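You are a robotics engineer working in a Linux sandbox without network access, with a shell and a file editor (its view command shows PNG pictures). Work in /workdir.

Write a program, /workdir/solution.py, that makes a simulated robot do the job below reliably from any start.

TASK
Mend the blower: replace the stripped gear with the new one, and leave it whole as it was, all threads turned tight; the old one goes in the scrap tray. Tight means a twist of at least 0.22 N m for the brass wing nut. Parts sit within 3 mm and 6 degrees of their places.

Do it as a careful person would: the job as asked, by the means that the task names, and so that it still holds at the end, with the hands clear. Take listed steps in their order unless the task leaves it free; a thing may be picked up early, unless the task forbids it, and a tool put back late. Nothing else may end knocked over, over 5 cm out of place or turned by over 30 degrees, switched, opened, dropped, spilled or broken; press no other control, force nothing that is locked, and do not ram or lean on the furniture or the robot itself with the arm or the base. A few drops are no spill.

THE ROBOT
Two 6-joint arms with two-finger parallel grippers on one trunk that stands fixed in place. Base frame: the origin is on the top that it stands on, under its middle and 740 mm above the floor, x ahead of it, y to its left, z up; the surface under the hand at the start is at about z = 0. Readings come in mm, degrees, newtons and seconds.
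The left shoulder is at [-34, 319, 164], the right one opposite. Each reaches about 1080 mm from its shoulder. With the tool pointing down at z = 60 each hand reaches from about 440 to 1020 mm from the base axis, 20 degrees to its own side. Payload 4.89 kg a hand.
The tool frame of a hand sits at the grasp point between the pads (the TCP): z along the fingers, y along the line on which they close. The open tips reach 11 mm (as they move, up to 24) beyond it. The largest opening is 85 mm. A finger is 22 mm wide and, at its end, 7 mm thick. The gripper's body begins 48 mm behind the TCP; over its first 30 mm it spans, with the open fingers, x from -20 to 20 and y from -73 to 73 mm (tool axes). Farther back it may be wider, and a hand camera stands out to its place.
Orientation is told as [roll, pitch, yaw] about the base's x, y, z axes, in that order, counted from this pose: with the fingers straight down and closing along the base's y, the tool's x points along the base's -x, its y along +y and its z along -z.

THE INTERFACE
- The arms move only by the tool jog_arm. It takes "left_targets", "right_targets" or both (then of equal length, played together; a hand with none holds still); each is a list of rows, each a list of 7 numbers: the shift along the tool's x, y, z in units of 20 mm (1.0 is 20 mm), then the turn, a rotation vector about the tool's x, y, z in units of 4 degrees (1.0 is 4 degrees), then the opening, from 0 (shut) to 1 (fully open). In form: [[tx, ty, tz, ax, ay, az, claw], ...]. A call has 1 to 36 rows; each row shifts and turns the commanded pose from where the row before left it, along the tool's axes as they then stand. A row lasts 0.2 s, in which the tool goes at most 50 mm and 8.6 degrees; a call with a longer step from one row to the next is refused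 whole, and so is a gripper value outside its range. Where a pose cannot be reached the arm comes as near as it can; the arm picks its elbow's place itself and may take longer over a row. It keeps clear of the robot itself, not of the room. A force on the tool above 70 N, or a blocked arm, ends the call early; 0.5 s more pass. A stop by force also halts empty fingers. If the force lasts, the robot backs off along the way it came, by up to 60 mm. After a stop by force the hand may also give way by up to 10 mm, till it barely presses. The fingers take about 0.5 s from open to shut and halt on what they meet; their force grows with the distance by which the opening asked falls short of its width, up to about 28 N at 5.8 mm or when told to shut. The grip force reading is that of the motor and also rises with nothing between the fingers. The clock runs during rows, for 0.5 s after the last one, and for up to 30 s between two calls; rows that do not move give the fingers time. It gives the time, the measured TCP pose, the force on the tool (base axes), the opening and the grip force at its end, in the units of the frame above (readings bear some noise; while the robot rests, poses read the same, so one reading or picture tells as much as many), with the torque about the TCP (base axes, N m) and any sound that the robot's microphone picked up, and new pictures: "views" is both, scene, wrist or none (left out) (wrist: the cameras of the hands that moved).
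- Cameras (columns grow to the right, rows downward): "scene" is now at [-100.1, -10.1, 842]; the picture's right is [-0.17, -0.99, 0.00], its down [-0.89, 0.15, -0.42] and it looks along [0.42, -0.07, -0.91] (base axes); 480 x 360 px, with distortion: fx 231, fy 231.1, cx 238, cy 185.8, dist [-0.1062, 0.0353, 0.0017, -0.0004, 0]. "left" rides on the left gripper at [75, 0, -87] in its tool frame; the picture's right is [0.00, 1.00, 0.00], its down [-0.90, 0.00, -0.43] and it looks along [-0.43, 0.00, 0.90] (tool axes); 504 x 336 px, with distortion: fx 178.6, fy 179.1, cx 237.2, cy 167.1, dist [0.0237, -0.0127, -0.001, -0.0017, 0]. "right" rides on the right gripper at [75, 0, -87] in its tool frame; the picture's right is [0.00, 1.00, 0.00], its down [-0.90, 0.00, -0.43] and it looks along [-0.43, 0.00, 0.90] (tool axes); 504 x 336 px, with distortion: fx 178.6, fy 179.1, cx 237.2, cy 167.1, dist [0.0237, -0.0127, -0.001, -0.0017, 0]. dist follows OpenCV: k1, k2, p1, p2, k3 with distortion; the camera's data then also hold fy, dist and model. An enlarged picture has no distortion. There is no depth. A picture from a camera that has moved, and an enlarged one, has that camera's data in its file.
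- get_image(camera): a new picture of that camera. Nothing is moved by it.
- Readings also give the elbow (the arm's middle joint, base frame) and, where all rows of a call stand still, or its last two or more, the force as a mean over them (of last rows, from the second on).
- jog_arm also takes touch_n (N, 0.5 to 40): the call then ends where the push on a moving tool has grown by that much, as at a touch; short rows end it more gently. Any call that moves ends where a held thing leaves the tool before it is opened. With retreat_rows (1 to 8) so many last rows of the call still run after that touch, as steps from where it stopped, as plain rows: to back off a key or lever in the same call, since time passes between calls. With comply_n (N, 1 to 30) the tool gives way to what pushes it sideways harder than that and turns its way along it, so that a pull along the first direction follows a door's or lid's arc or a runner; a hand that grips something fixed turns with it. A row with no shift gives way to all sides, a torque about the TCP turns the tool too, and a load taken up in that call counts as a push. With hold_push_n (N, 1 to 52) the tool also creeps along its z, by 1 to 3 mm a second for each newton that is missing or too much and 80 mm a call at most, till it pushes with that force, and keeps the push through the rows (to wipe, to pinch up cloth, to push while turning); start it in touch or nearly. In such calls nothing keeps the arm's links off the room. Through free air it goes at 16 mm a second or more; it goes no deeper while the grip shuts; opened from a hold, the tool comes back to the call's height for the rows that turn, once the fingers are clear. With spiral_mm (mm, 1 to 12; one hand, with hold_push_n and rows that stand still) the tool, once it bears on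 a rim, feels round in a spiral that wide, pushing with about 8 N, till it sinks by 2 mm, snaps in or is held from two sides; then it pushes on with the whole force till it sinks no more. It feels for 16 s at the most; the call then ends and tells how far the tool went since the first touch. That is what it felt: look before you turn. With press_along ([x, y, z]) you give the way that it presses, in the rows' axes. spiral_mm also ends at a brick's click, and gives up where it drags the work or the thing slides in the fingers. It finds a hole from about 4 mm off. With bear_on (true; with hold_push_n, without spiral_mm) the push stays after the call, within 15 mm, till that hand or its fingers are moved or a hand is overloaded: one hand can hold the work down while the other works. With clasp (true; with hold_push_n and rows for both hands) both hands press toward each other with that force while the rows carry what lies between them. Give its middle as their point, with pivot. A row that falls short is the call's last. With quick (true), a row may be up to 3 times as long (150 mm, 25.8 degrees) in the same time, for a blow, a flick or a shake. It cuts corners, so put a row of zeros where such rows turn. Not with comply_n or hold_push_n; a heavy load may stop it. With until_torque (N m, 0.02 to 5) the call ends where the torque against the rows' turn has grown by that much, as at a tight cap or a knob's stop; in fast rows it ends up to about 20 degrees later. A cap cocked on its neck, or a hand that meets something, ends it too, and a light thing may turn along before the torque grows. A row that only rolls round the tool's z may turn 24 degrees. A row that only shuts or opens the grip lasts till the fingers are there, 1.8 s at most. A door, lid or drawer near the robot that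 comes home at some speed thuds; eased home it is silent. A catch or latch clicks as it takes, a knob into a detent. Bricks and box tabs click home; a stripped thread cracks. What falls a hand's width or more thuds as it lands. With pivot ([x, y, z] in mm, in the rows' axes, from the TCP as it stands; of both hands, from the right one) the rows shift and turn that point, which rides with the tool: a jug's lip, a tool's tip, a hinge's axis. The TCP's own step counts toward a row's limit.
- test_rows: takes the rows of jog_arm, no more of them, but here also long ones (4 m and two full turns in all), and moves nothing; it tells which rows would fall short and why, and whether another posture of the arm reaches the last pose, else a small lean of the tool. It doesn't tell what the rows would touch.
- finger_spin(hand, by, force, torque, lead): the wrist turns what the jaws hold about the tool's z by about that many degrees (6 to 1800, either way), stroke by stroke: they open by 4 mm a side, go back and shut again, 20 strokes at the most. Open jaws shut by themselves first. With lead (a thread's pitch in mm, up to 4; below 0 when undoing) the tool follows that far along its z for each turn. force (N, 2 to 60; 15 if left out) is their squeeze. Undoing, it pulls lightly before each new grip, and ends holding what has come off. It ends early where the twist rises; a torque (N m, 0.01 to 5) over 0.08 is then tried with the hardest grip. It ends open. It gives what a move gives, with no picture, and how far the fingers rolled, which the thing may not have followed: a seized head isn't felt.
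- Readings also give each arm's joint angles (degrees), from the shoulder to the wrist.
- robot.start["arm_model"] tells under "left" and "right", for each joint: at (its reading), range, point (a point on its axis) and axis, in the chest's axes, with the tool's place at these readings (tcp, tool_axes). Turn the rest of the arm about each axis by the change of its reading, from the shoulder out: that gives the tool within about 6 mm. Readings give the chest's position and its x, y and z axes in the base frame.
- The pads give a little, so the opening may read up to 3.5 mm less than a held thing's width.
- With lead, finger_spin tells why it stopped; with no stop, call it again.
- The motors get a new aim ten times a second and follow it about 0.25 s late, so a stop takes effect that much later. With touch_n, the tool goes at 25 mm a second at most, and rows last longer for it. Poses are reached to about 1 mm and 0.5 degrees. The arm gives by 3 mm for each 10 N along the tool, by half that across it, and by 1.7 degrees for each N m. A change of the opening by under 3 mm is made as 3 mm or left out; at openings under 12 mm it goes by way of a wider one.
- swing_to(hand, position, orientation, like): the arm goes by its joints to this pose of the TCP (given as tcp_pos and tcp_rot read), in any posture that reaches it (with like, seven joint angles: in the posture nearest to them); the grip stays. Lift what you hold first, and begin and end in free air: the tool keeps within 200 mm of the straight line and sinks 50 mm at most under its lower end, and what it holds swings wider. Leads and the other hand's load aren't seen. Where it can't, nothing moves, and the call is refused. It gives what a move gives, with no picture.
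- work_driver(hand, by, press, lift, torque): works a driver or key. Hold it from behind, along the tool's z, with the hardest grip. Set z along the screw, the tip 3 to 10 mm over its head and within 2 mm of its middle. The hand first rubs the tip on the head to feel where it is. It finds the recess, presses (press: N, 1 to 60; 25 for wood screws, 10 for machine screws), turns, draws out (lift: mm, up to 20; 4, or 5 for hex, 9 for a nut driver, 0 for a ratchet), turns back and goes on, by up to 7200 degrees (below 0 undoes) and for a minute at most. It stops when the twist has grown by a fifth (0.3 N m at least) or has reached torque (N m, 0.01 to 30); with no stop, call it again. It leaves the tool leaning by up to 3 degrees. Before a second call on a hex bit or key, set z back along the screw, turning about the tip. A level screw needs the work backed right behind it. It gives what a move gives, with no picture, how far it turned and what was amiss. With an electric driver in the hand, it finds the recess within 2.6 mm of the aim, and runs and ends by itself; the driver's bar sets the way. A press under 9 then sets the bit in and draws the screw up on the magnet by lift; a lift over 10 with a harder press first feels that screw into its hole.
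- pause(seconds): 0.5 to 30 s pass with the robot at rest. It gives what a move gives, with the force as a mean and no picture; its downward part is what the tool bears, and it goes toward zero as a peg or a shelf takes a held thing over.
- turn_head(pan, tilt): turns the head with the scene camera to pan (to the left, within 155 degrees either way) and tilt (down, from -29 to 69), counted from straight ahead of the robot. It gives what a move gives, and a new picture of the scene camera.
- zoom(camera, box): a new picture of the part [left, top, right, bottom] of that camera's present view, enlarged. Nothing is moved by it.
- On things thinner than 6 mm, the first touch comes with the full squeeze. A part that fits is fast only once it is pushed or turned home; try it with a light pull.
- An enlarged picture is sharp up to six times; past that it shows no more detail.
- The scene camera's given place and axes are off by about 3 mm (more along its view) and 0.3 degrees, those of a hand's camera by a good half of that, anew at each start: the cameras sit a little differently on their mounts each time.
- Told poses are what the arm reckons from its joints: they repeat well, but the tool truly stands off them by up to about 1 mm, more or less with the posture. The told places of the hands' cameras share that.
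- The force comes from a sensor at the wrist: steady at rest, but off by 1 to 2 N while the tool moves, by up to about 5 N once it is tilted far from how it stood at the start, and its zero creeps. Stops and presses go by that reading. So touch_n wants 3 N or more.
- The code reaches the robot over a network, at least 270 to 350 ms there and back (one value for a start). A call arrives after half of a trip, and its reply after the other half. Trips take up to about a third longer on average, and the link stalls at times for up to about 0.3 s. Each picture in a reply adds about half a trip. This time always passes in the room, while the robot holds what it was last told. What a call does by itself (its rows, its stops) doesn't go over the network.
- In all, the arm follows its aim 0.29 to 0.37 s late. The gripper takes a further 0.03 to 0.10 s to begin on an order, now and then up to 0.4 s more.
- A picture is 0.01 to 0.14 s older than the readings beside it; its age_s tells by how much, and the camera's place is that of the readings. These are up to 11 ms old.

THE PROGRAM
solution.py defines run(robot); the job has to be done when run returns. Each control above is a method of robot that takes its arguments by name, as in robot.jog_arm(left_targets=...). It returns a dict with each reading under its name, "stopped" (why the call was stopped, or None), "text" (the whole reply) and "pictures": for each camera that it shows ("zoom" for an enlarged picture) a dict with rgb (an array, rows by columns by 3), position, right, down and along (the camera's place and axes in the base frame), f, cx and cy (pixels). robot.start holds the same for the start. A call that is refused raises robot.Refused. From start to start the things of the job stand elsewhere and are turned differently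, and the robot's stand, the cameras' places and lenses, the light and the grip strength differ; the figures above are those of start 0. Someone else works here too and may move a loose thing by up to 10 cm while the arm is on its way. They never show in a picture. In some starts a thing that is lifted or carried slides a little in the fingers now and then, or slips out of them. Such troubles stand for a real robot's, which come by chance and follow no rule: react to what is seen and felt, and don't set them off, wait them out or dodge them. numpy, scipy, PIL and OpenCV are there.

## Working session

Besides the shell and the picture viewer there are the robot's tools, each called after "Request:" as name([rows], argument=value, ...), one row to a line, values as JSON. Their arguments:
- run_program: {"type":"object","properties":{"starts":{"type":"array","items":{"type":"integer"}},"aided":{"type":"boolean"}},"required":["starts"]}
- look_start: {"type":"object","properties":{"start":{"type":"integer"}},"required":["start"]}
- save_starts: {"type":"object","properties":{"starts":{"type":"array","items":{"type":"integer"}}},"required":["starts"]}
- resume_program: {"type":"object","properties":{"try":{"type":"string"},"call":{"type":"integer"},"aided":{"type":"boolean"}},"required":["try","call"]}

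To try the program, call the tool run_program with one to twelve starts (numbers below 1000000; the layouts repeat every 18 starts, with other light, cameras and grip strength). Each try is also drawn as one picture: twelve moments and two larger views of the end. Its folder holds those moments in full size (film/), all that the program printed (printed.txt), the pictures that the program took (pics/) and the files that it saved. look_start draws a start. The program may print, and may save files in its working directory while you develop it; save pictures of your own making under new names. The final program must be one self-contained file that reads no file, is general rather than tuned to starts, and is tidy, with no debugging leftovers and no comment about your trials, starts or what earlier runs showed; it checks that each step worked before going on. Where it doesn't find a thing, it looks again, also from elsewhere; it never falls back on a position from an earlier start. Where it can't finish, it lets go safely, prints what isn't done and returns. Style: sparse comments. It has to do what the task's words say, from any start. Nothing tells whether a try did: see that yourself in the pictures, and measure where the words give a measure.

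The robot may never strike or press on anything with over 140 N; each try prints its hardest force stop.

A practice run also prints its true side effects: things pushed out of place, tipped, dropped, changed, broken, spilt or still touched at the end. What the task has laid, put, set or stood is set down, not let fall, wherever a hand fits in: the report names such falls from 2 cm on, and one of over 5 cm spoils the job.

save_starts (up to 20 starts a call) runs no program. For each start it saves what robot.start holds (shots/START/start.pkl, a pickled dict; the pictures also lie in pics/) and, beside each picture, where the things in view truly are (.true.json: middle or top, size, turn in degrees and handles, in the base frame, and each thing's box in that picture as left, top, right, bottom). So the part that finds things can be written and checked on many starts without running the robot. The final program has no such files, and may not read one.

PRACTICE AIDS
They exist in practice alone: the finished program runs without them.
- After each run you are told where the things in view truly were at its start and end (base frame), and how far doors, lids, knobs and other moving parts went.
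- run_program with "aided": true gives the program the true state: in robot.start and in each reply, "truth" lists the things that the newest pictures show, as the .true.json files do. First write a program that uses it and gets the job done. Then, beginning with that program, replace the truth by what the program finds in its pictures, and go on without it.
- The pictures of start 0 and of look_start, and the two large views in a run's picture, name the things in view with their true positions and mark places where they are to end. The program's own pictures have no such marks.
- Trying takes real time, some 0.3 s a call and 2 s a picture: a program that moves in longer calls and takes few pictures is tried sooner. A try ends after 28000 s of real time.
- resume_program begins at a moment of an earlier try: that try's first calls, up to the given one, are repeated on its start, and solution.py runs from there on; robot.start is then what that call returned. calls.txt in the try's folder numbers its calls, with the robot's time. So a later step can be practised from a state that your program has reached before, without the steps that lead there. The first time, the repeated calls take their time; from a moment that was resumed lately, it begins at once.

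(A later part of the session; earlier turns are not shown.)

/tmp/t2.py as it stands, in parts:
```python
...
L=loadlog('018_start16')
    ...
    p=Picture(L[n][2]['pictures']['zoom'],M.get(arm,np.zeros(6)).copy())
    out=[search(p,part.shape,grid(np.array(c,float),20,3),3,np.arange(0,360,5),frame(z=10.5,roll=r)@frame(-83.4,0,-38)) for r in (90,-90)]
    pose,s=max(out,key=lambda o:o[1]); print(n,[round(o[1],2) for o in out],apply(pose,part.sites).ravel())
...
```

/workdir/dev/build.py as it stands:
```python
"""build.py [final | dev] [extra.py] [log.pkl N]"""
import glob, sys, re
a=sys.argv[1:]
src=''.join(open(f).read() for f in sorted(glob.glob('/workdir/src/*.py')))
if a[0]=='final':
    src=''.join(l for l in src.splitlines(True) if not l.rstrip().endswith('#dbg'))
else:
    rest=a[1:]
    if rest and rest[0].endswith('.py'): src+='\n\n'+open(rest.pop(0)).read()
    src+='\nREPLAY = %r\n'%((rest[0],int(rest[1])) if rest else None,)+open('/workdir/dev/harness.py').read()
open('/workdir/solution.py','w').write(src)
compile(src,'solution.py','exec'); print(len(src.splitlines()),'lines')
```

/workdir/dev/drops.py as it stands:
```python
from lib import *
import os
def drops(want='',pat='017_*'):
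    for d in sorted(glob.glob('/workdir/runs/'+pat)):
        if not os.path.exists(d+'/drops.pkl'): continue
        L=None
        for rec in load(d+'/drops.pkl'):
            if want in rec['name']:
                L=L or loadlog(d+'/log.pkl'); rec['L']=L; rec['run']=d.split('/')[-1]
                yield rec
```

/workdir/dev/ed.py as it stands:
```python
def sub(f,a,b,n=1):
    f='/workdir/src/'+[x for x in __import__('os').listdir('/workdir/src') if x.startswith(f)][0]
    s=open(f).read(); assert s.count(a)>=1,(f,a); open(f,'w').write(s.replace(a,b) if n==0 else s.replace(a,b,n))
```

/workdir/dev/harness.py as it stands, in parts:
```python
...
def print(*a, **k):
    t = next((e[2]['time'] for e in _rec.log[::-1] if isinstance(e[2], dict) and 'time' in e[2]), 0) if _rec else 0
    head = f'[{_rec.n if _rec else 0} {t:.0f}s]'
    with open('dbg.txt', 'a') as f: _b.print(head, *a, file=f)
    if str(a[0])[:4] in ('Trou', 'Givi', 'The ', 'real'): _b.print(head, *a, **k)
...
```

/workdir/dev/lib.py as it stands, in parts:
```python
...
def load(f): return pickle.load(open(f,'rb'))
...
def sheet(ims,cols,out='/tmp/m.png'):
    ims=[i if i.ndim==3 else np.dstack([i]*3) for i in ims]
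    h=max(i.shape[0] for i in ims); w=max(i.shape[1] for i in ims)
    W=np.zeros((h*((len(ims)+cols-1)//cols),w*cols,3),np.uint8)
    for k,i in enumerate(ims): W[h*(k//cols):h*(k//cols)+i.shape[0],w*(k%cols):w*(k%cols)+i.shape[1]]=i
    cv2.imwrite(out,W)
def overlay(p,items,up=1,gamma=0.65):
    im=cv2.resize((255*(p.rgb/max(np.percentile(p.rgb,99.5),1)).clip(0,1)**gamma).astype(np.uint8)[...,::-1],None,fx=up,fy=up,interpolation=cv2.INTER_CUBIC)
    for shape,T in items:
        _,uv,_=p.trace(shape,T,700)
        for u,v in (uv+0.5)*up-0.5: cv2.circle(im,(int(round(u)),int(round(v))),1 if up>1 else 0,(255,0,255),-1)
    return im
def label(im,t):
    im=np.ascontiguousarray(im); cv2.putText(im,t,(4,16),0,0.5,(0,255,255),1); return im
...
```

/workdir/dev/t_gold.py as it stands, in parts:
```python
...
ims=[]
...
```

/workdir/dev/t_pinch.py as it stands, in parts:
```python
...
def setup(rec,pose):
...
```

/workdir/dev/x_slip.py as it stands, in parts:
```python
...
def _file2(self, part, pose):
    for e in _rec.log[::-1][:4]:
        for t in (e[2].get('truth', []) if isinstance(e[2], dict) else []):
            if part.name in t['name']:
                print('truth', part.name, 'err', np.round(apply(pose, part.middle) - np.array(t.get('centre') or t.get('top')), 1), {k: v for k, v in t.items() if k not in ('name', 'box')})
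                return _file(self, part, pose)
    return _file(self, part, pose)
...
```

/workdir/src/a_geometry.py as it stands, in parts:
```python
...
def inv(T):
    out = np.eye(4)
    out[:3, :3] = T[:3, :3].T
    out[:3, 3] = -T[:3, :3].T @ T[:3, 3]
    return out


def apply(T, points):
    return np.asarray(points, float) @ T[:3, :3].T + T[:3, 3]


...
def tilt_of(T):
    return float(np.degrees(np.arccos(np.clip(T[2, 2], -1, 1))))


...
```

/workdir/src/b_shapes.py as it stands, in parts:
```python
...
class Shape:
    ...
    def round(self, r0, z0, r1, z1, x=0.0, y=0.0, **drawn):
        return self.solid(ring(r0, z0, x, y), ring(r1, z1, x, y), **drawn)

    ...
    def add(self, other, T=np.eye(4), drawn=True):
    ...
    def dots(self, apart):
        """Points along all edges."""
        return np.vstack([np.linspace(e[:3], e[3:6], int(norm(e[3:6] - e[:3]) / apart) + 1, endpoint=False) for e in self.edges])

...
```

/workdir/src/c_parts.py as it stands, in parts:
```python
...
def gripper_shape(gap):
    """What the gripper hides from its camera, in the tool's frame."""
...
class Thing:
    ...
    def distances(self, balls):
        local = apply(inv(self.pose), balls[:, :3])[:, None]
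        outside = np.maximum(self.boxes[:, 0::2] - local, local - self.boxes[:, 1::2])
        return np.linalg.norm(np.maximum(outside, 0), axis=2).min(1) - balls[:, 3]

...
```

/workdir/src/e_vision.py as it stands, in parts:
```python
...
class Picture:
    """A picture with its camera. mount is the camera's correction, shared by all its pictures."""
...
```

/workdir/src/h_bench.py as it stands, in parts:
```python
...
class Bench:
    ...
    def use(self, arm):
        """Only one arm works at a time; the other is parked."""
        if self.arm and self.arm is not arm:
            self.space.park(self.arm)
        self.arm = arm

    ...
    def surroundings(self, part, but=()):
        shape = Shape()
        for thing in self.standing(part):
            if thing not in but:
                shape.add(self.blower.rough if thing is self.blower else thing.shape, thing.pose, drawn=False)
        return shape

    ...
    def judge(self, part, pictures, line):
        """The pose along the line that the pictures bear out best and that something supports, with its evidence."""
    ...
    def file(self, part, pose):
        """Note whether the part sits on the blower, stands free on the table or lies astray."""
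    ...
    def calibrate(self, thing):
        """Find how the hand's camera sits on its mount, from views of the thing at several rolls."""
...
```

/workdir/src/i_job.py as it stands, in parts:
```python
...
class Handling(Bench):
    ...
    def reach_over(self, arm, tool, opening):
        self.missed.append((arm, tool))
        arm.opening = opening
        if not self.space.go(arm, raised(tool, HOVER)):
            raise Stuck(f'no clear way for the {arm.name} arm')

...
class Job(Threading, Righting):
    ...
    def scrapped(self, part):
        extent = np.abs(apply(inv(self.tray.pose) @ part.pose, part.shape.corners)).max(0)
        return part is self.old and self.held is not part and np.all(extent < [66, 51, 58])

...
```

```bash
cd /workdir && cat > /tmp/e5.py <<'EOF'
import sys; sys.path.insert(0,'/workdir/dev')
from ed import sub
sub('h_','''        fell = np.r_[part.fell[:2], 0]
        best, found, tried = 0.0, None, []
''','''        if part.fell is None:
            part.fell = apply(part.pose, part.sites[0]) * [1, 1, 0]
        fell, best, found, tried = part.fell, 0.0, None, []
''')
sub('c_','''        self.sites, self.tumbles, self.spread = np.array(sites, float), tumbles, spread
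''','''        self.sites, self.tumbles, self.spread, self.fell = np.array(sites, float), tumbles, spread, None
''')
sub('i_','''        arm.held, arm.hold = part, inv(grasp)
''','''        arm.held, arm.hold, part.fell = part, inv(grasp), None
''')
sub('i_','''        arm.held, arm.hold = part, inv(arm.at) @ part.pose
''','''        arm.held, arm.hold, part.fell = part, inv(arm.at) @ part.pose, None
''')
sub('i_','''            if part.astray and not self.held and not self.scrapped(part):''','''            if part.astray and not self.held and not (repeated and self.scrapped(part)):''')
sub('i_','''        if self.scrapped(part):
            return
''','''        if self.scrapped(part):
            part.astray = False
            return
''')
sub('i_','''        self.use(arm)
        self.reach_over(arm, tool, opening)
''','''        self.use(arm)
        if not arm.calibrated:
            self.calibrate(self.blower)
        self.reach_over(arm, tool, opening)
''')
sub('i_','''        self.use(arm)
        if not arm.calibrated:
            self.calibrate(self.blower)
        self.reach_over(arm, tool, opening)
''','''        self.use(arm)
        self.reach_over(arm, tool, opening)
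''')
EOF
python /tmp/e5.py; cat > dev/t_judge.py <<'EOF'
exec(open('/workdir/dev/t_pinch.py').read().split('def one(')[0])
def one(k):
    rec,pose0=RECS[k]; L=rec['L']
    J,part=setup(rec,pose0); f=io.StringIO(); t0=time.time()
    pics=[]
    for n,at,gap in rec['views'][1:]:
        sc=J.surroundings(part); sc.add(gripper_shape(gap),at,drawn=False)
        pics.append(Picture(L[n][2]['pictures']['zoom'],rec['mount'],sc))
    c=apply(pose0,part.sites[0])+np.r_[np.random.default_rng(k).normal(0,4,2),0]
    line=np.array([[*c[:2],z] for z in np.arange(5,150,4.5)]); line = line[(line[:, 2] < 60) | (J.blower.distances(np.c_[line, np.zeros(len(line))]) < 60)]
    with contextlib.redirect_stdout(f):
        pose,score=J.judge(part,pics,line); J.file(part,pose)
        far=line+[0,0,0]; far[:,:2]+=[45,-45]
        _,false=J.judge(part,pics,far)
    o=f.getvalue().split('\n')
    print(rec['run'][4:],part.name,len(pics),'score',round(score,2),'false',round(false,2),'tilt',round(tilt_of(pose)),'err',np.round(apply(pose,part.middle)-rec['truth']['centre'],1) if part.name!='crank' else np.round(apply(pose,part.sites[0])),o[1].split('seated')[1][:30],'\n   ',o[0][10:100],round(time.time()-t0),flush=True)
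    return label(overlay(pics[0],[(part.shape,pose)]),rec['run'])
RECS=[]
for n in sys.argv[1:]:
    P=load(f'/workdir/dev/fallen_{n}.pkl')
    RECS+=[(r,P[r['run']]) for r in drops({'gear':'stripped'}.get(n,n)) if r['run'] in P and len(r['views'])>1]
with Pool(2) as P: sheet(P.map(one,range(len(RECS)),1),4)
EOF
cd dev && time python t_judge.py nut gear; sed -i 's/search(p,/search([p],/' /tmp/t2.py; python /tmp/t2.py
```

```text
start1 wing nut 2 score 0.5 false 0.04 tilt 34 err [ 0.6 -0.5  0.4]  False stands False free False 
    0.00/0/4.1 0.00/105/3.8 0.00/180/4.1 0.50/34/0.0 0.50/34/0.0 0.50/34/0.0 0.20/141/2.9 0.50 25
start0 wing nut 2 score 0.59 false 0.12 tilt 0 err [-0.2  1.   0.5]  True stands False free False  
    0.00/0/4.1 0.00/105/3.8 0.00/180/4.1 0.59/0/0.0 0.59/0/0.0 0.59/0/0.0 0.31/1/0.0 0.59/0/0. 25
start11 wing nut 2 score 0.57 false 0.07 tilt 0 err [-0.4 -0.9  0.3]  False stands False free True  
    0.00/0/4.1 0.00/105/3.8 0.00/180/4.1 0.57/0/0.0 0.30/1/0.0 0.31/1/0.0 0.57/0/0.0 0.30/3/0. 22
start12 wing nut 2 score 0.35 false 0.01 tilt 101 err [-1.   0.1 -0.9]  False stands False free True  
    0.08/0/0.0 0.30/105/0.0 0.09/180/0.0 0.35/101/0.0 0.35/101/0.0 0.35/101/0.0 0.35/101/0.0 0 26
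start13 wing nut 2 score 0.42 false 0.08 tilt 105 err [-0.1  0.  -0.1]  False stands False free True  
    0.07/0/0.0 0.42/105/0.0 0.06/180/0.0 0.38/105/0.0 0.38/105/0.0 0.38/105/0.0 0.38/105/0.0 0 26
start2 wing nut 2 score 0.55 false 0.09 tilt 0 err [-0.3 -0.3  1.3]  False stands True free True [ 
    0.55/0/0.0 0.07/105/0.0 0.14/180/0.0 0.50/0/0.0 0.50/0/0.0 0.50/0/0.0 0.50/0/0.0 0.50/0/0. 28
start3 wing nut 2 score 0.4 false 0.0 tilt 179 err [-0.1 -0.6  1. ]  False stands False free True  
    0.00/0/4.1 0.00/105/3.8 0.00/180/4.1 0.15/168/0.0 0.40/179/0.0 0.40/179/0.0 0.40/179/0.0 0 21
start5 wing nut 2 score 0.5 false 0.23 tilt 48 err [ 0.7  0.6 -0.3]  False stands False free True  
    0.00/0/3.5 0.00/105/3.7 0.00/180/4.2 0.50/48/0.0 0.50/48/0.0 0.25/148/1.2 0.50/48/0.0 0.50 24
start6 wing nut 2 score 0.42 false 0.16 tilt 104 err [ 0.3 -1.3  2. ]  False stands False free True  
    0.07/0/0.0 0.41/105/0.0 0.08/180/0.0 0.42/104/0.0 0.42/104/0.0 0.42/104/0.0 0.42/104/0.0 0 30
start8 wing nut 2 score 0.45 false 0.08 tilt 104 err [-0.6  1.2  0.8]  False stands False free False 
    0.06/0/0.7 0.16/105/0.4 0.10/180/0.3 0.45/104/0.0 0.45/104/0.0 0.45/104/0.0 0.45/104/0.0 0 28
start9 wing nut 2 score 0.37 false 0.08 tilt 78 err [-0.  -2.3  0.3]  False stands False free False 
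    0.05/0/4.2 0.04/105/2.7 0.09/180/0.1 0.37/78/0.0 0.37/78/0.0 0.37/78/0.0 0.09/92/1.0 0.37/ 27
start1 stripped gear 2 score 0.23 false 0.06 tilt 116 err [-0.3 -0.6  1.6]  False stands False free False 
    0.00/0/4.4 0.00/90/4.4 0.00/132/4.4 0.00/180/4.2 0.23/116/0.0 0.23/116/0.0 0.09/67/0.2 0.1 31
start12 stripped gear 2 score 0.33 false 0.03 tilt 0 err [ 0.3  0.2 -0.8]  False stands True free True [ 
    0.33/0/0.0 0.05/90/0.0 0.05/132/0.0 0.08/180/0.0 0.28/0/0.0 0.28/0/0.0 0.28/0/0.0 0.28/0/0 36
start13 stripped gear 2 score 0.25 false 0.06 tilt 179 err [ -0.9   0.5 -13. ]  False stands False free False 
    0.02/0/2.1 0.04/90/4.1 0.08/132/4.3 0.05/180/4.3 0.24/0/0.1 0.10/25/0.0 0.24/0/0.1 0.09/24 34
start2 stripped gear 2 score 0.14 false 0.09 tilt 122 err [-0.1 -0.2  1.8]  False stands False free False 
    0.03/0/3.0 0.00/90/0.8 0.04/132/4.0 0.02/180/2.9 0.19/122/0.5 0.19/122/0.5 0.00/103/2.1 0. 33
start3 stripped gear 2 score 0.37 false 0.04 tilt 180 err [ 1.  -1.2  0.5]  False stands False free True  
    0.05/0/0.0 0.06/90/0.0 0.10/132/0.0 0.37/180/0.0 0.35/179/0.0 0.35/179/0.0 0.34/179/0.0 0. 35
start6 stripped gear 2 score 0.11 false 0.09 tilt 69 err [-8.4 -9.5  5.4]  False stands False free False 
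    0.00/0/2.1 0.00/90/4.3 0.00/132/3.7 0.00/180/3.5 0.11/111/1.0 0.20/111/1.2 0.19/111/1.2 0. 32
308 [np.float64(0.45), np.float64(0.18)] [367.78 -51.4   10.52 321.5  -59.28  10.52 288.15 -89.56  10.53]
311 [np.float64(0.36), np.float64(0.15)] [368.58 -50.03  10.6  322.3  -57.92  10.61 288.95 -88.2   10.61]
396 [np.float64(0.3), np.float64(0.12)] [379.51 -66.55  10.55 332.58 -67.61  10.56 295.18 -92.7   10.58]
399 [np.float64(0.33), np.float64(0.12)] [377.44 -67.11  10.56 330.51 -67.99  10.56 293.01 -92.95  10.56]
real	4m17.618s
user	8m0.326s
sys	0m2.019s
```

```bash
cd /workdir/dev; cat > /tmp/t3.py <<'EOF'
import sys; sys.path.insert(0,'/workdir/dev')
exec(open('/workdir/dev/t_pinch.py').read().split('def one(')[0])
P=load('/workdir/dev/fallen_gear.pkl'); ims=[]
for r in drops('stripped'):
    if r['run'] in P and r['run'][-2:] in ('t6','t2','t1','13'):
        J,part=setup(r,P[r['run']]); A=J.surroundings(part); d=apply(part.pose,part.shape.dots(3))
        D=np.array([(pl[:,3]-d@pl[:,:3].T).min(1) for pl in A.solids]); k,i=np.unravel_index(D.argmax(),D.shape)
        print(r['run'],D.max(),apply(inv(J.blower.pose),d[i]),apply(inv(J.blower.pose),d)[:,2].min(), r['truth'])
        for n,at,gap in r['views'][1:]: ims.append(overlay(Picture(r['L'][n][2]['pictures']['zoom'],r['mount']),[(part.shape,part.pose)]))
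sheet(ims,4)
EOF
python /tmp/t3.py
```

```text
017_start1 -0.43862542464029275 [11.63 10.61 66.  ] 55.98387858003508 {'name': 'stripped gear', 'centre': [329.0, -79.0, 76.0], 'size': [49.0, 49.0, 25.0], 'yaw': -40.0, 'tilt': 115, 'foot_top_z': [46.0, 106.0]}
017_start13 -2.8189671392737807 [-37.44  49.37  82.82] 82.76399394609359 {'name': 'stripped gear', 'centre': [324.0, 156.0, 95.0], 'size': [49.0, 49.0, 25.0], 'yaw': -118.0, 'tilt': 0, 'foot_top_z': [82.0, 107.0]}
017_start2 5.010416021086883 [18.16  4.53 77.86] 63.642538475512566 {'name': 'stripped gear', 'centre': [336.0, 116.0, 82.0], 'size': [49.0, 49.0, 25.0], 'yaw': 70.0, 'tilt': 121, 'foot_top_z': [48.0, 116.0]}
017_start6 8.062923371405077 [12.57 -0.91 75.35] 67.3497828863844 {'name': 'stripped gear', 'centre': [451.0, 140.0, 89.0], 'size': [49.0, 49.0, 25.0], 'yaw': -2.0, 'tilt': 110, 'foot_top_z': [55.0, 122.0]}
```

View /tmp/m.png

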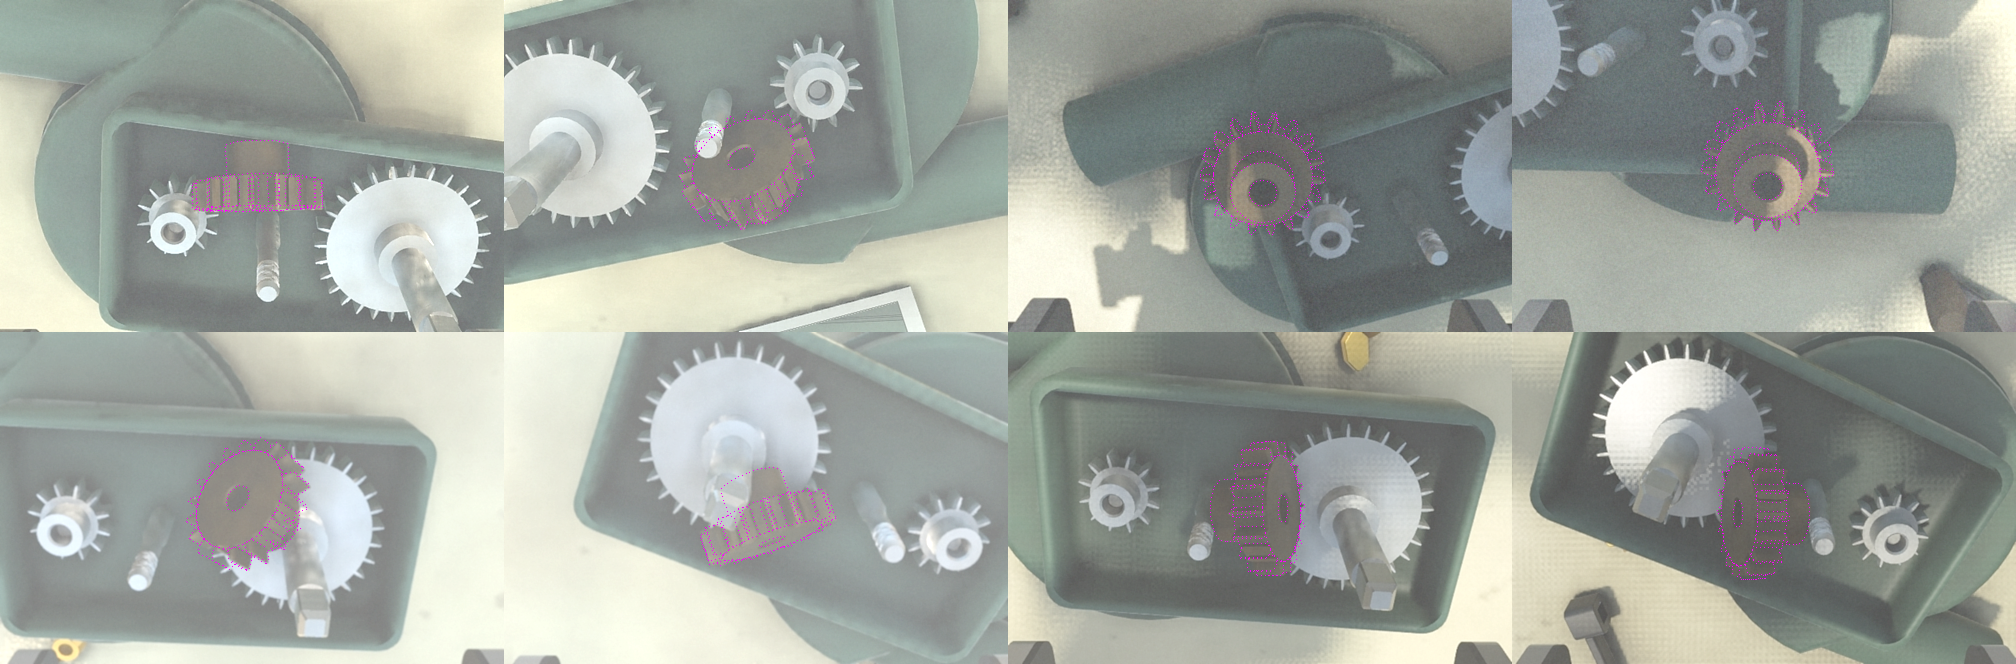

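```bash
cd /workdir && sed -i "s/if part.name in t\['name'\]:/if t['name'].endswith(part.name):/; s/{k: v for k, v in t.items() if k not in ('name', 'box')})/'true tilt', t.get('tilt'), 'found', round(tilt_of(pose)))/" dev/x_slip.py && python dev/build.py dev dev/x_slip.py
```

```text
2095 lines
```

Request:
run_program(starts=[4,7,2,9,11,22,25,35], aided=true)

```text
start 4: the program ran to its end; ended at 919 s after 369 calls; force stops 0; side effects: none; picture: runs/019_start4/film.png
truly, at the start (base frame, mm): blower housing middle [328.0, 147.0, 58.0], turned -144.0 degrees; new gear middle [214.0, -368.0, 13.0], turned -89.0 degrees; crank wheel middle [263.0, 108.0, 97.0], turned -144.0 degrees; gear cover middle [293.0, 130.0, 92.0], turned -144.0 degrees; hand crank middle [228.0, 83.0, 153.0], turned -144.0 degrees; brass wing nut middle [310.0, 142.0, 113.0], turned -144.0 degrees; scrap tray top [327.0, 420.0, 4.0], turned -90.0 degrees; leaflet middle [645.0, -163.0, 133.0], turned -94.0 degrees; scrap tray middle [327.0, 420.0, 12.0], turned -90.0 degrees
truly, at the end (base frame, mm): blower housing middle [328.0, 147.0, 58.0], turned -144.0 degrees; fan pinion middle [340.0, 164.0, 67.0], turned -141.0 degrees; new gear middle [310.0, 141.0, 67.0], turned -62.0 degrees; crank wheel middle [263.0, 108.0, 97.0], turned -146.0 degrees; gear cover middle [293.0, 129.0, 92.0], turned -145.0 degrees; hand crank middle [227.0, 83.0, 153.0], turned -146.0 degrees; brass wing nut middle [310.0, 142.0, 112.0], turned -170.0 degrees; stripped gear middle [328.0, 399.0, 17.0], turned -110.0 degrees; scrap tray top [327.0, 420.0, 4.0], turned -90.0 degrees
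[91 228s] Trouble DROP wing nut [-201.  120.  100.]
[93 232s] Trouble: the wing nut has slipped out.
[141 340s] Trouble DROP stripped gear [-164. -197.    6.]
[172 405s] Trouble DROP new gear [  3.  20. 143.]
[174 408s] Trouble: the new gear has slipped out.
[367 913s] The blower is mended.
[369 919s] real 1422 cpu 101

start 7: the program ran to its end; ended at 956 s after 390 calls; force stops 0; side effects: none; picture: runs/019_start7/film.png
truly, at the start (base frame, mm): blower housing middle [197.0, -184.0, 58.0], turned -77.0 degrees; new gear middle [265.0, -528.0, 13.0], turned -92.0 degrees; gear cover middle [199.0, -222.0, 92.0], turned -77.0 degrees; hand crank middle [217.0, -301.0, 153.0], turned -77.0 degrees; brass wing nut middle [194.0, -203.0, 113.0], turned -77.0 degrees; scrap tray top [177.0, 270.0, 4.0], turned -90.0 degrees; leaflet middle [500.0, -444.0, 133.0], turned -98.0 degrees
truly, at the end (base frame, mm): blower housing middle [197.0, -184.0, 58.0], turned -77.0 degrees; fan pinion middle [186.0, -166.0, 67.0], turned -77.0 degrees; new gear middle [194.0, -203.0, 67.0], turned -16.0 degrees; crank wheel middle [207.0, -259.0, 97.0], turned -77.0 degrees; gear cover middle [198.0, -223.0, 92.0], turned -77.0 degrees; hand crank middle [216.0, -301.0, 153.0], turned -77.0 degrees; brass wing nut middle [194.0, -203.0, 112.0], turned -112.0 degrees; stripped gear middle [178.0, 246.0, 17.0], turned 150.0 degrees; scrap tray top [177.0, 270.0, 4.0], turned -90.0 degrees
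[91 212s] Trouble DROP wing nut [-104.  154.  135.]
[93 216s] Trouble: the wing nut has slipped out.
[119 282s] Trouble DROP cover [-250.  311.   13.]
[121 286s] Trouble: the cover has slipped out.
[157 378s] Trouble DROP stripped gear [-465.   86.   90.]
[159 381s] Trouble: the stripped gear has slipped out.
[224 575s] Trouble DROP new gear [234.  -5. 216.]
[226 579s] Trouble: the new gear has slipped out.
[388 949s] The blower is mended.
[390 956s] real 1437 cpu 166

start 2: the program ran to its end; ended at 1472 s after 485 calls; force stops 0; side effects: none; picture: runs/019_start2/film.png
truly, at the start (base frame, mm): blower housing middle [378.0, 157.0, 58.0], turned -143.0 degrees; new gear middle [259.0, -270.0, 13.0], turned -100.0 degrees; crank wheel middle [313.0, 117.0, 97.0], turned -143.0 degrees; gear cover middle [343.0, 140.0, 92.0], turned -143.0 degrees; hand crank middle [278.0, 92.0, 153.0], turned -143.0 degrees; brass wing nut middle [359.0, 152.0, 113.0], turned -143.0 degrees; scrap tray top [327.0, 420.0, 4.0], turned -90.0 degrees; leaflet middle [619.0, -315.0, 133.0], turned -86.0 degrees; scrap tray middle [327.0, 420.0, 12.0], turned -90.0 degrees
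truly, at the end (base frame, mm): blower housing middle [377.0, 157.0, 58.0], turned -143.0 degrees; crank wheel middle [312.0, 116.0, 97.0], turned -143.0 degrees; gear cover middle [342.0, 139.0, 92.0], turned -143.0 degrees; hand crank middle [278.0, 91.0, 153.0], turned -143.0 degrees; brass wing nut middle [358.0, 151.0, 112.0], turned -165.0 degrees; stripped gear middle [329.0, 398.0, 17.0], turned -110.0 degrees; scrap tray top [327.0, 420.0, 4.0], turned -90.0 degrees
[97 242s] Trouble DROP cover [ 0.  1. 82.]
[150 360s] Trouble DROP new gear [ 0.  0. 89.]
[163 394s] Trouble: the new gear does not go on.
[166 399s] Trouble: the new gear has slipped out.
[329 786s] Trouble DROP crank [-49. 111. 128.]
[331 789s] Trouble: the crank has slipped out.
[370 990s] Trouble: the crank is not where it was.
[405 1174s] Trouble: the crank is not where it was.
[483 1466s] The blower is mended.
[485 1472s] real 2182 cpu 456

start 9: the program ran to its end; ended at 919 s after 353 calls; force stops 0; side effects: none; picture: runs/019_start9/film.png
truly, at the start (base frame, mm): blower housing middle [320.0, -241.0, 58.0], turned -135.0 degrees; new gear middle [202.0, -371.0, 13.0], turned -96.0 degrees; crank wheel middle [262.0, -290.0, 97.0], turned -135.0 degrees; gear cover middle [289.0, -263.0, 92.0], turned -135.0 degrees; hand crank middle [232.0, -321.0, 153.0], turned -135.0 degrees; brass wing nut middle [303.0, -249.0, 113.0], turned -135.0 degrees; scrap tray top [277.0, 270.0, 4.0], turned -90.0 degrees; leaflet middle [607.0, -373.0, 133.0], turned -83.0 degrees
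truly, at the end (base frame, mm): blower housing middle [320.0, -241.0, 58.0], turned -135.0 degrees; new gear middle [302.0, -249.0, 67.0], turned -74.0 degrees; crank wheel middle [262.0, -290.0, 97.0], turned -135.0 degrees; gear cover middle [288.0, -263.0, 92.0], turned -135.0 degrees; hand crank middle [231.0, -321.0, 153.0], turned -135.0 degrees; brass wing nut middle [303.0, -249.0, 112.0], turned -170.0 degrees; stripped gear middle [276.0, 290.0, 17.0], turned -110.0 degrees; scrap tray top [277.0, 270.0, 4.0], turned -90.0 degrees
[35 68s] Trouble DROP crank [-67.  19. 167.]
[37 71s] Trouble: the crank has slipped out.
[113 364s] Trouble DROP wing nut [  1.   0. 164.]
[115 368s] Trouble: the wing nut has slipped out.
[351 912s] The blower is mended.
[353 918s] real 1352 cpu 154

start 11: the program ran to its end; ended at 763 s after 326 calls; force stops 0; side effects: none; picture: runs/019_start11/film.png
truly, at the start (base frame, mm): blower housing middle [262.0, -263.0, 58.0], turned -107.0 degrees; new gear middle [304.0, -390.0, 13.0], turned -70.0 degrees; crank wheel middle [233.0, -334.0, 97.0], turned -107.0 degrees; gear cover middle [244.0, -298.0, 92.0], turned -107.0 degrees; hand crank middle [221.0, -375.0, 153.0], turned -107.0 degrees; brass wing nut middle [250.0, -279.0, 113.0], turned -107.0 degrees; scrap tray top [204.0, 21.0, 4.0], turned -106.0 degrees; leaflet middle [593.0, -47.0, 133.0], turned -34.0 degrees; scrap tray middle [204.0, 21.0, 12.0], turned -106.0 degrees
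truly, at the end (base frame, mm): blower housing middle [262.0, -263.0, 58.0], turned -107.0 degrees; fan pinion middle [261.0, -243.0, 67.0], turned -103.0 degrees; crank wheel middle [233.0, -334.0, 97.0], turned -106.0 degrees; gear cover middle [244.0, -298.0, 92.0], turned -107.0 degrees; hand crank middle [221.0, -375.0, 153.0], turned -106.0 degrees; brass wing nut middle [250.0, -279.0, 112.0], turned 48.0 degrees; stripped gear middle [210.0, 41.0, 17.0], turned -46.0 degrees; scrap tray top [204.0, 21.0, 4.0], turned -106.0 degrees
[133 314s] Trouble: the stripped gear has slid in the fingers.
[137 328s] Trouble DROP stripped gear [-211.   10.   15.]
[139 331s] Trouble: the stripped gear has slipped out.
[324 756s] The blower is mended.
[326 762s] real 1160 cpu 67

start 22: the program ran to its end; ended at 1029 s after 398 calls; force stops 0; side effects: none; picture: runs/019_start22/film.png
truly, at the start (base frame, mm): blower housing middle [328.0, 147.0, 58.0], turned -144.0 degrees; new gear middle [214.0, -368.0, 13.0], turned -89.0 degrees; crank wheel middle [263.0, 108.0, 97.0], turned -144.0 degrees; gear cover middle [293.0, 130.0, 92.0], turned -144.0 degrees; hand crank middle [228.0, 83.0, 153.0], turned -144.0 degrees; brass wing nut middle [310.0, 142.0, 113.0], turned -144.0 degrees; scrap tray top [327.0, 420.0, 4.0], turned -90.0 degrees; scrap tray middle [327.0, 420.0, 12.0], turned -90.0 degrees; leaflet middle [645.0, -163.0, 133.0], turned -94.0 degrees
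truly, at the end (base frame, mm): blower housing middle [328.0, 147.0, 58.0], turned -144.0 degrees; crank wheel middle [263.0, 108.0, 97.0], turned -144.0 degrees; gear cover middle [293.0, 130.0, 92.0], turned -144.0 degrees; hand crank middle [228.0, 82.0, 153.0], turned -144.0 degrees; brass wing nut middle [310.0, 142.0, 112.0], turned -169.0 degrees; stripped gear middle [327.0, 419.0, 17.0], turned 90.0 degrees; scrap tray top [328.0, 421.0, 4.0], turned -90.0 degrees
[120 293s] Trouble DROP cover [  56. -133.  205.]
[122 297s] Trouble: the cover has slipped out.
[140 356s] Trouble: the stripped gear does not come off.
[156 391s] Trouble DROP stripped gear [-150. -170.  141.]
[158 395s] Trouble: the stripped gear has slipped out.
[357 932s] Trouble DROP crank [-18. 232.  87.]
[359 935s] Trouble: the crank has slipped out.
[396 1023s] The blower is mended.
[398 1029s] real 1482 cpu 164

start 25: the program ran to its end; ended at 1752 s after 617 calls; force stops 0; side effects: none; picture: runs/019_start25/film.png
truly, at the start (base frame, mm): blower housing middle [197.0, -184.0, 58.0], turned -77.0 degrees; new gear middle [265.0, -528.0, 13.0], turned -92.0 degrees; crank wheel middle [207.0, -259.0, 97.0], turned -77.0 degrees; gear cover middle [199.0, -222.0, 92.0], turned -77.0 degrees; hand crank middle [217.0, -301.0, 153.0], turned -77.0 degrees; brass wing nut middle [194.0, -203.0, 113.0], turned -77.0 degrees; scrap tray top [177.0, 270.0, 4.0], turned -90.0 degrees; leaflet middle [500.0, -444.0, 133.0], turned -98.0 degrees
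truly, at the end (base frame, mm): blower housing middle [197.0, -184.0, 58.0], turned -77.0 degrees; crank wheel middle [207.0, -259.0, 97.0], turned -76.0 degrees; gear cover middle [198.0, -223.0, 92.0], turned -77.0 degrees; hand crank middle [217.0, -301.0, 153.0], turned -76.0 degrees; brass wing nut middle [194.0, -203.0, 112.0], turned -127.0 degrees; stripped gear middle [177.0, 248.0, 17.0], turned -89.0 degrees; scrap tray top [177.0, 270.0, 4.0], turned -90.0 degrees
truly, parts that move: brown box inner wall turns from 90 (shut) to 0 (open) degrees: -0 at the start, -0 to -0 on the way, -0 at the end; brown box right front ear turns from 90 (shut) to 0 (open) degrees: -0 at the start, -0 to -0 on the way, -0 at the end; brown box wall top turns from 90 (shut) to 0 (open) degrees: -0 at the start, -0 to -0 on the way, -0 at the end
[102 247s] Trouble: the cover has slipped out.
[135 337s] Trouble: the stripped gear has slipped out.
[274 862s] Trouble DROP new gear [333.  -5.  42.]
[276 866s] Trouble: the new gear has slipped out.
[297 935s] Trouble: the new gear is not where it was.
[316 990s] Trouble: the new gear has slipped out.
[384 1163s] Trouble: the cover does not go on.
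[429 1283s] Trouble: the cover does not go on.
[451 1348s] Trouble: the cover is not where it was.
[501 1441s] Trouble DROP wing nut [ -0.  -0. 121.]
[515 1476s] Trouble: the wing nut does not go on.
[516 1477s] Trouble: the wing nut has slipped out.
[615 1745s] The blower is mended.
[617 1752s] real 2646 cpu 477

start 35: the program ran to its end; ended at 1098 s after 441 calls; force stops 0; side effects: none; picture: runs/019_start35/film.png
truly, at the start (base frame, mm): blower housing middle [214.0, -70.0, 58.0], turned -38.0 degrees; new gear middle [394.0, -208.0, 13.0], turned -60.0 degrees; gear cover middle [240.0, -99.0, 92.0], turned -38.0 degrees; hand crank middle [304.0, -148.0, 153.0], turned -38.0 degrees; brass wing nut middle [224.0, -87.0, 113.0], turned -38.0 degrees; scrap tray top [14.0, 173.0, 4.0], turned 28.0 degrees; leaflet middle [496.0, 47.0, 133.0], turned -41.0 degrees
truly, at the end (base frame, mm): blower housing middle [214.0, -70.0, 58.0], turned -37.0 degrees; new gear middle [224.0, -86.0, 67.0], turned -21.0 degrees; crank wheel middle [270.0, -121.0, 97.0], turned -35.0 degrees; gear cover middle [240.0, -98.0, 92.0], turned -37.0 degrees; hand crank middle [305.0, -145.0, 153.0], turned -34.0 degrees; brass wing nut middle [224.0, -86.0, 112.0], turned 104.0 degrees; stripped gear middle [-5.0, 162.0, 17.0], turned -92.0 degrees; scrap tray top [14.0, 173.0, 4.0], turned 28.0 degrees
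[110 272s] Trouble DROP cover [262. -80.  79.]
[112 275s] Trouble: the cover has slipped out.
[134 337s] Trouble DROP stripped gear [ -0.   0. 111.]
[136 340s] Trouble: the stripped gear has slipped out.
[192 484s] Trouble DROP new gear [ 0.  0. 91.]
[205 517s] Trouble: the new gear does not go on.
[206 519s] Trouble: the new gear has slipped out.
[299 740s] Trouble: the cover does not go on.
[439 1091s] The blower is mended.
[441 1097s] real 1650 cpu 152
```

```bash
cd /workdir && F='grep -v -e ranks -e stroke -e twist -e \ sight\  -e pull -e \ \ go\ '; for s in 2; do echo == $s; sed -n '/DROP crank/,$p' runs/019_start$s/dbg.txt | eval $F | cut -c1-170 | head -34; done; echo == 22; sed -n '/DROP cover/,/DROP stripped/p' runs/019_start22/dbg.txt | eval $F | cut -c1-170; echo == 35;  sed -n '/DROP new gear/,$p' runs/019_start35/dbg.txt | eval $F | cut -c1-170 | sed -n '/choose cover blower/,/choose wing/p'
```

```text
== 2
== 22
== 35grep: pull: No such file or directory
grep: pull: No such file or directory
grep: pull: No such file or directory
```

```bash
cd /workdir && F='grep -v -e ranks -e stroke -e twist -e \ sight\  -e pull -e \ \ go\ '; sed -n '/stripped gear has slipped/,/choose wing nut blower/p' runs/019_start25/dbg.txt | eval $F | cut -c1-150
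```

```text
grep: pull: No such file or directory
```

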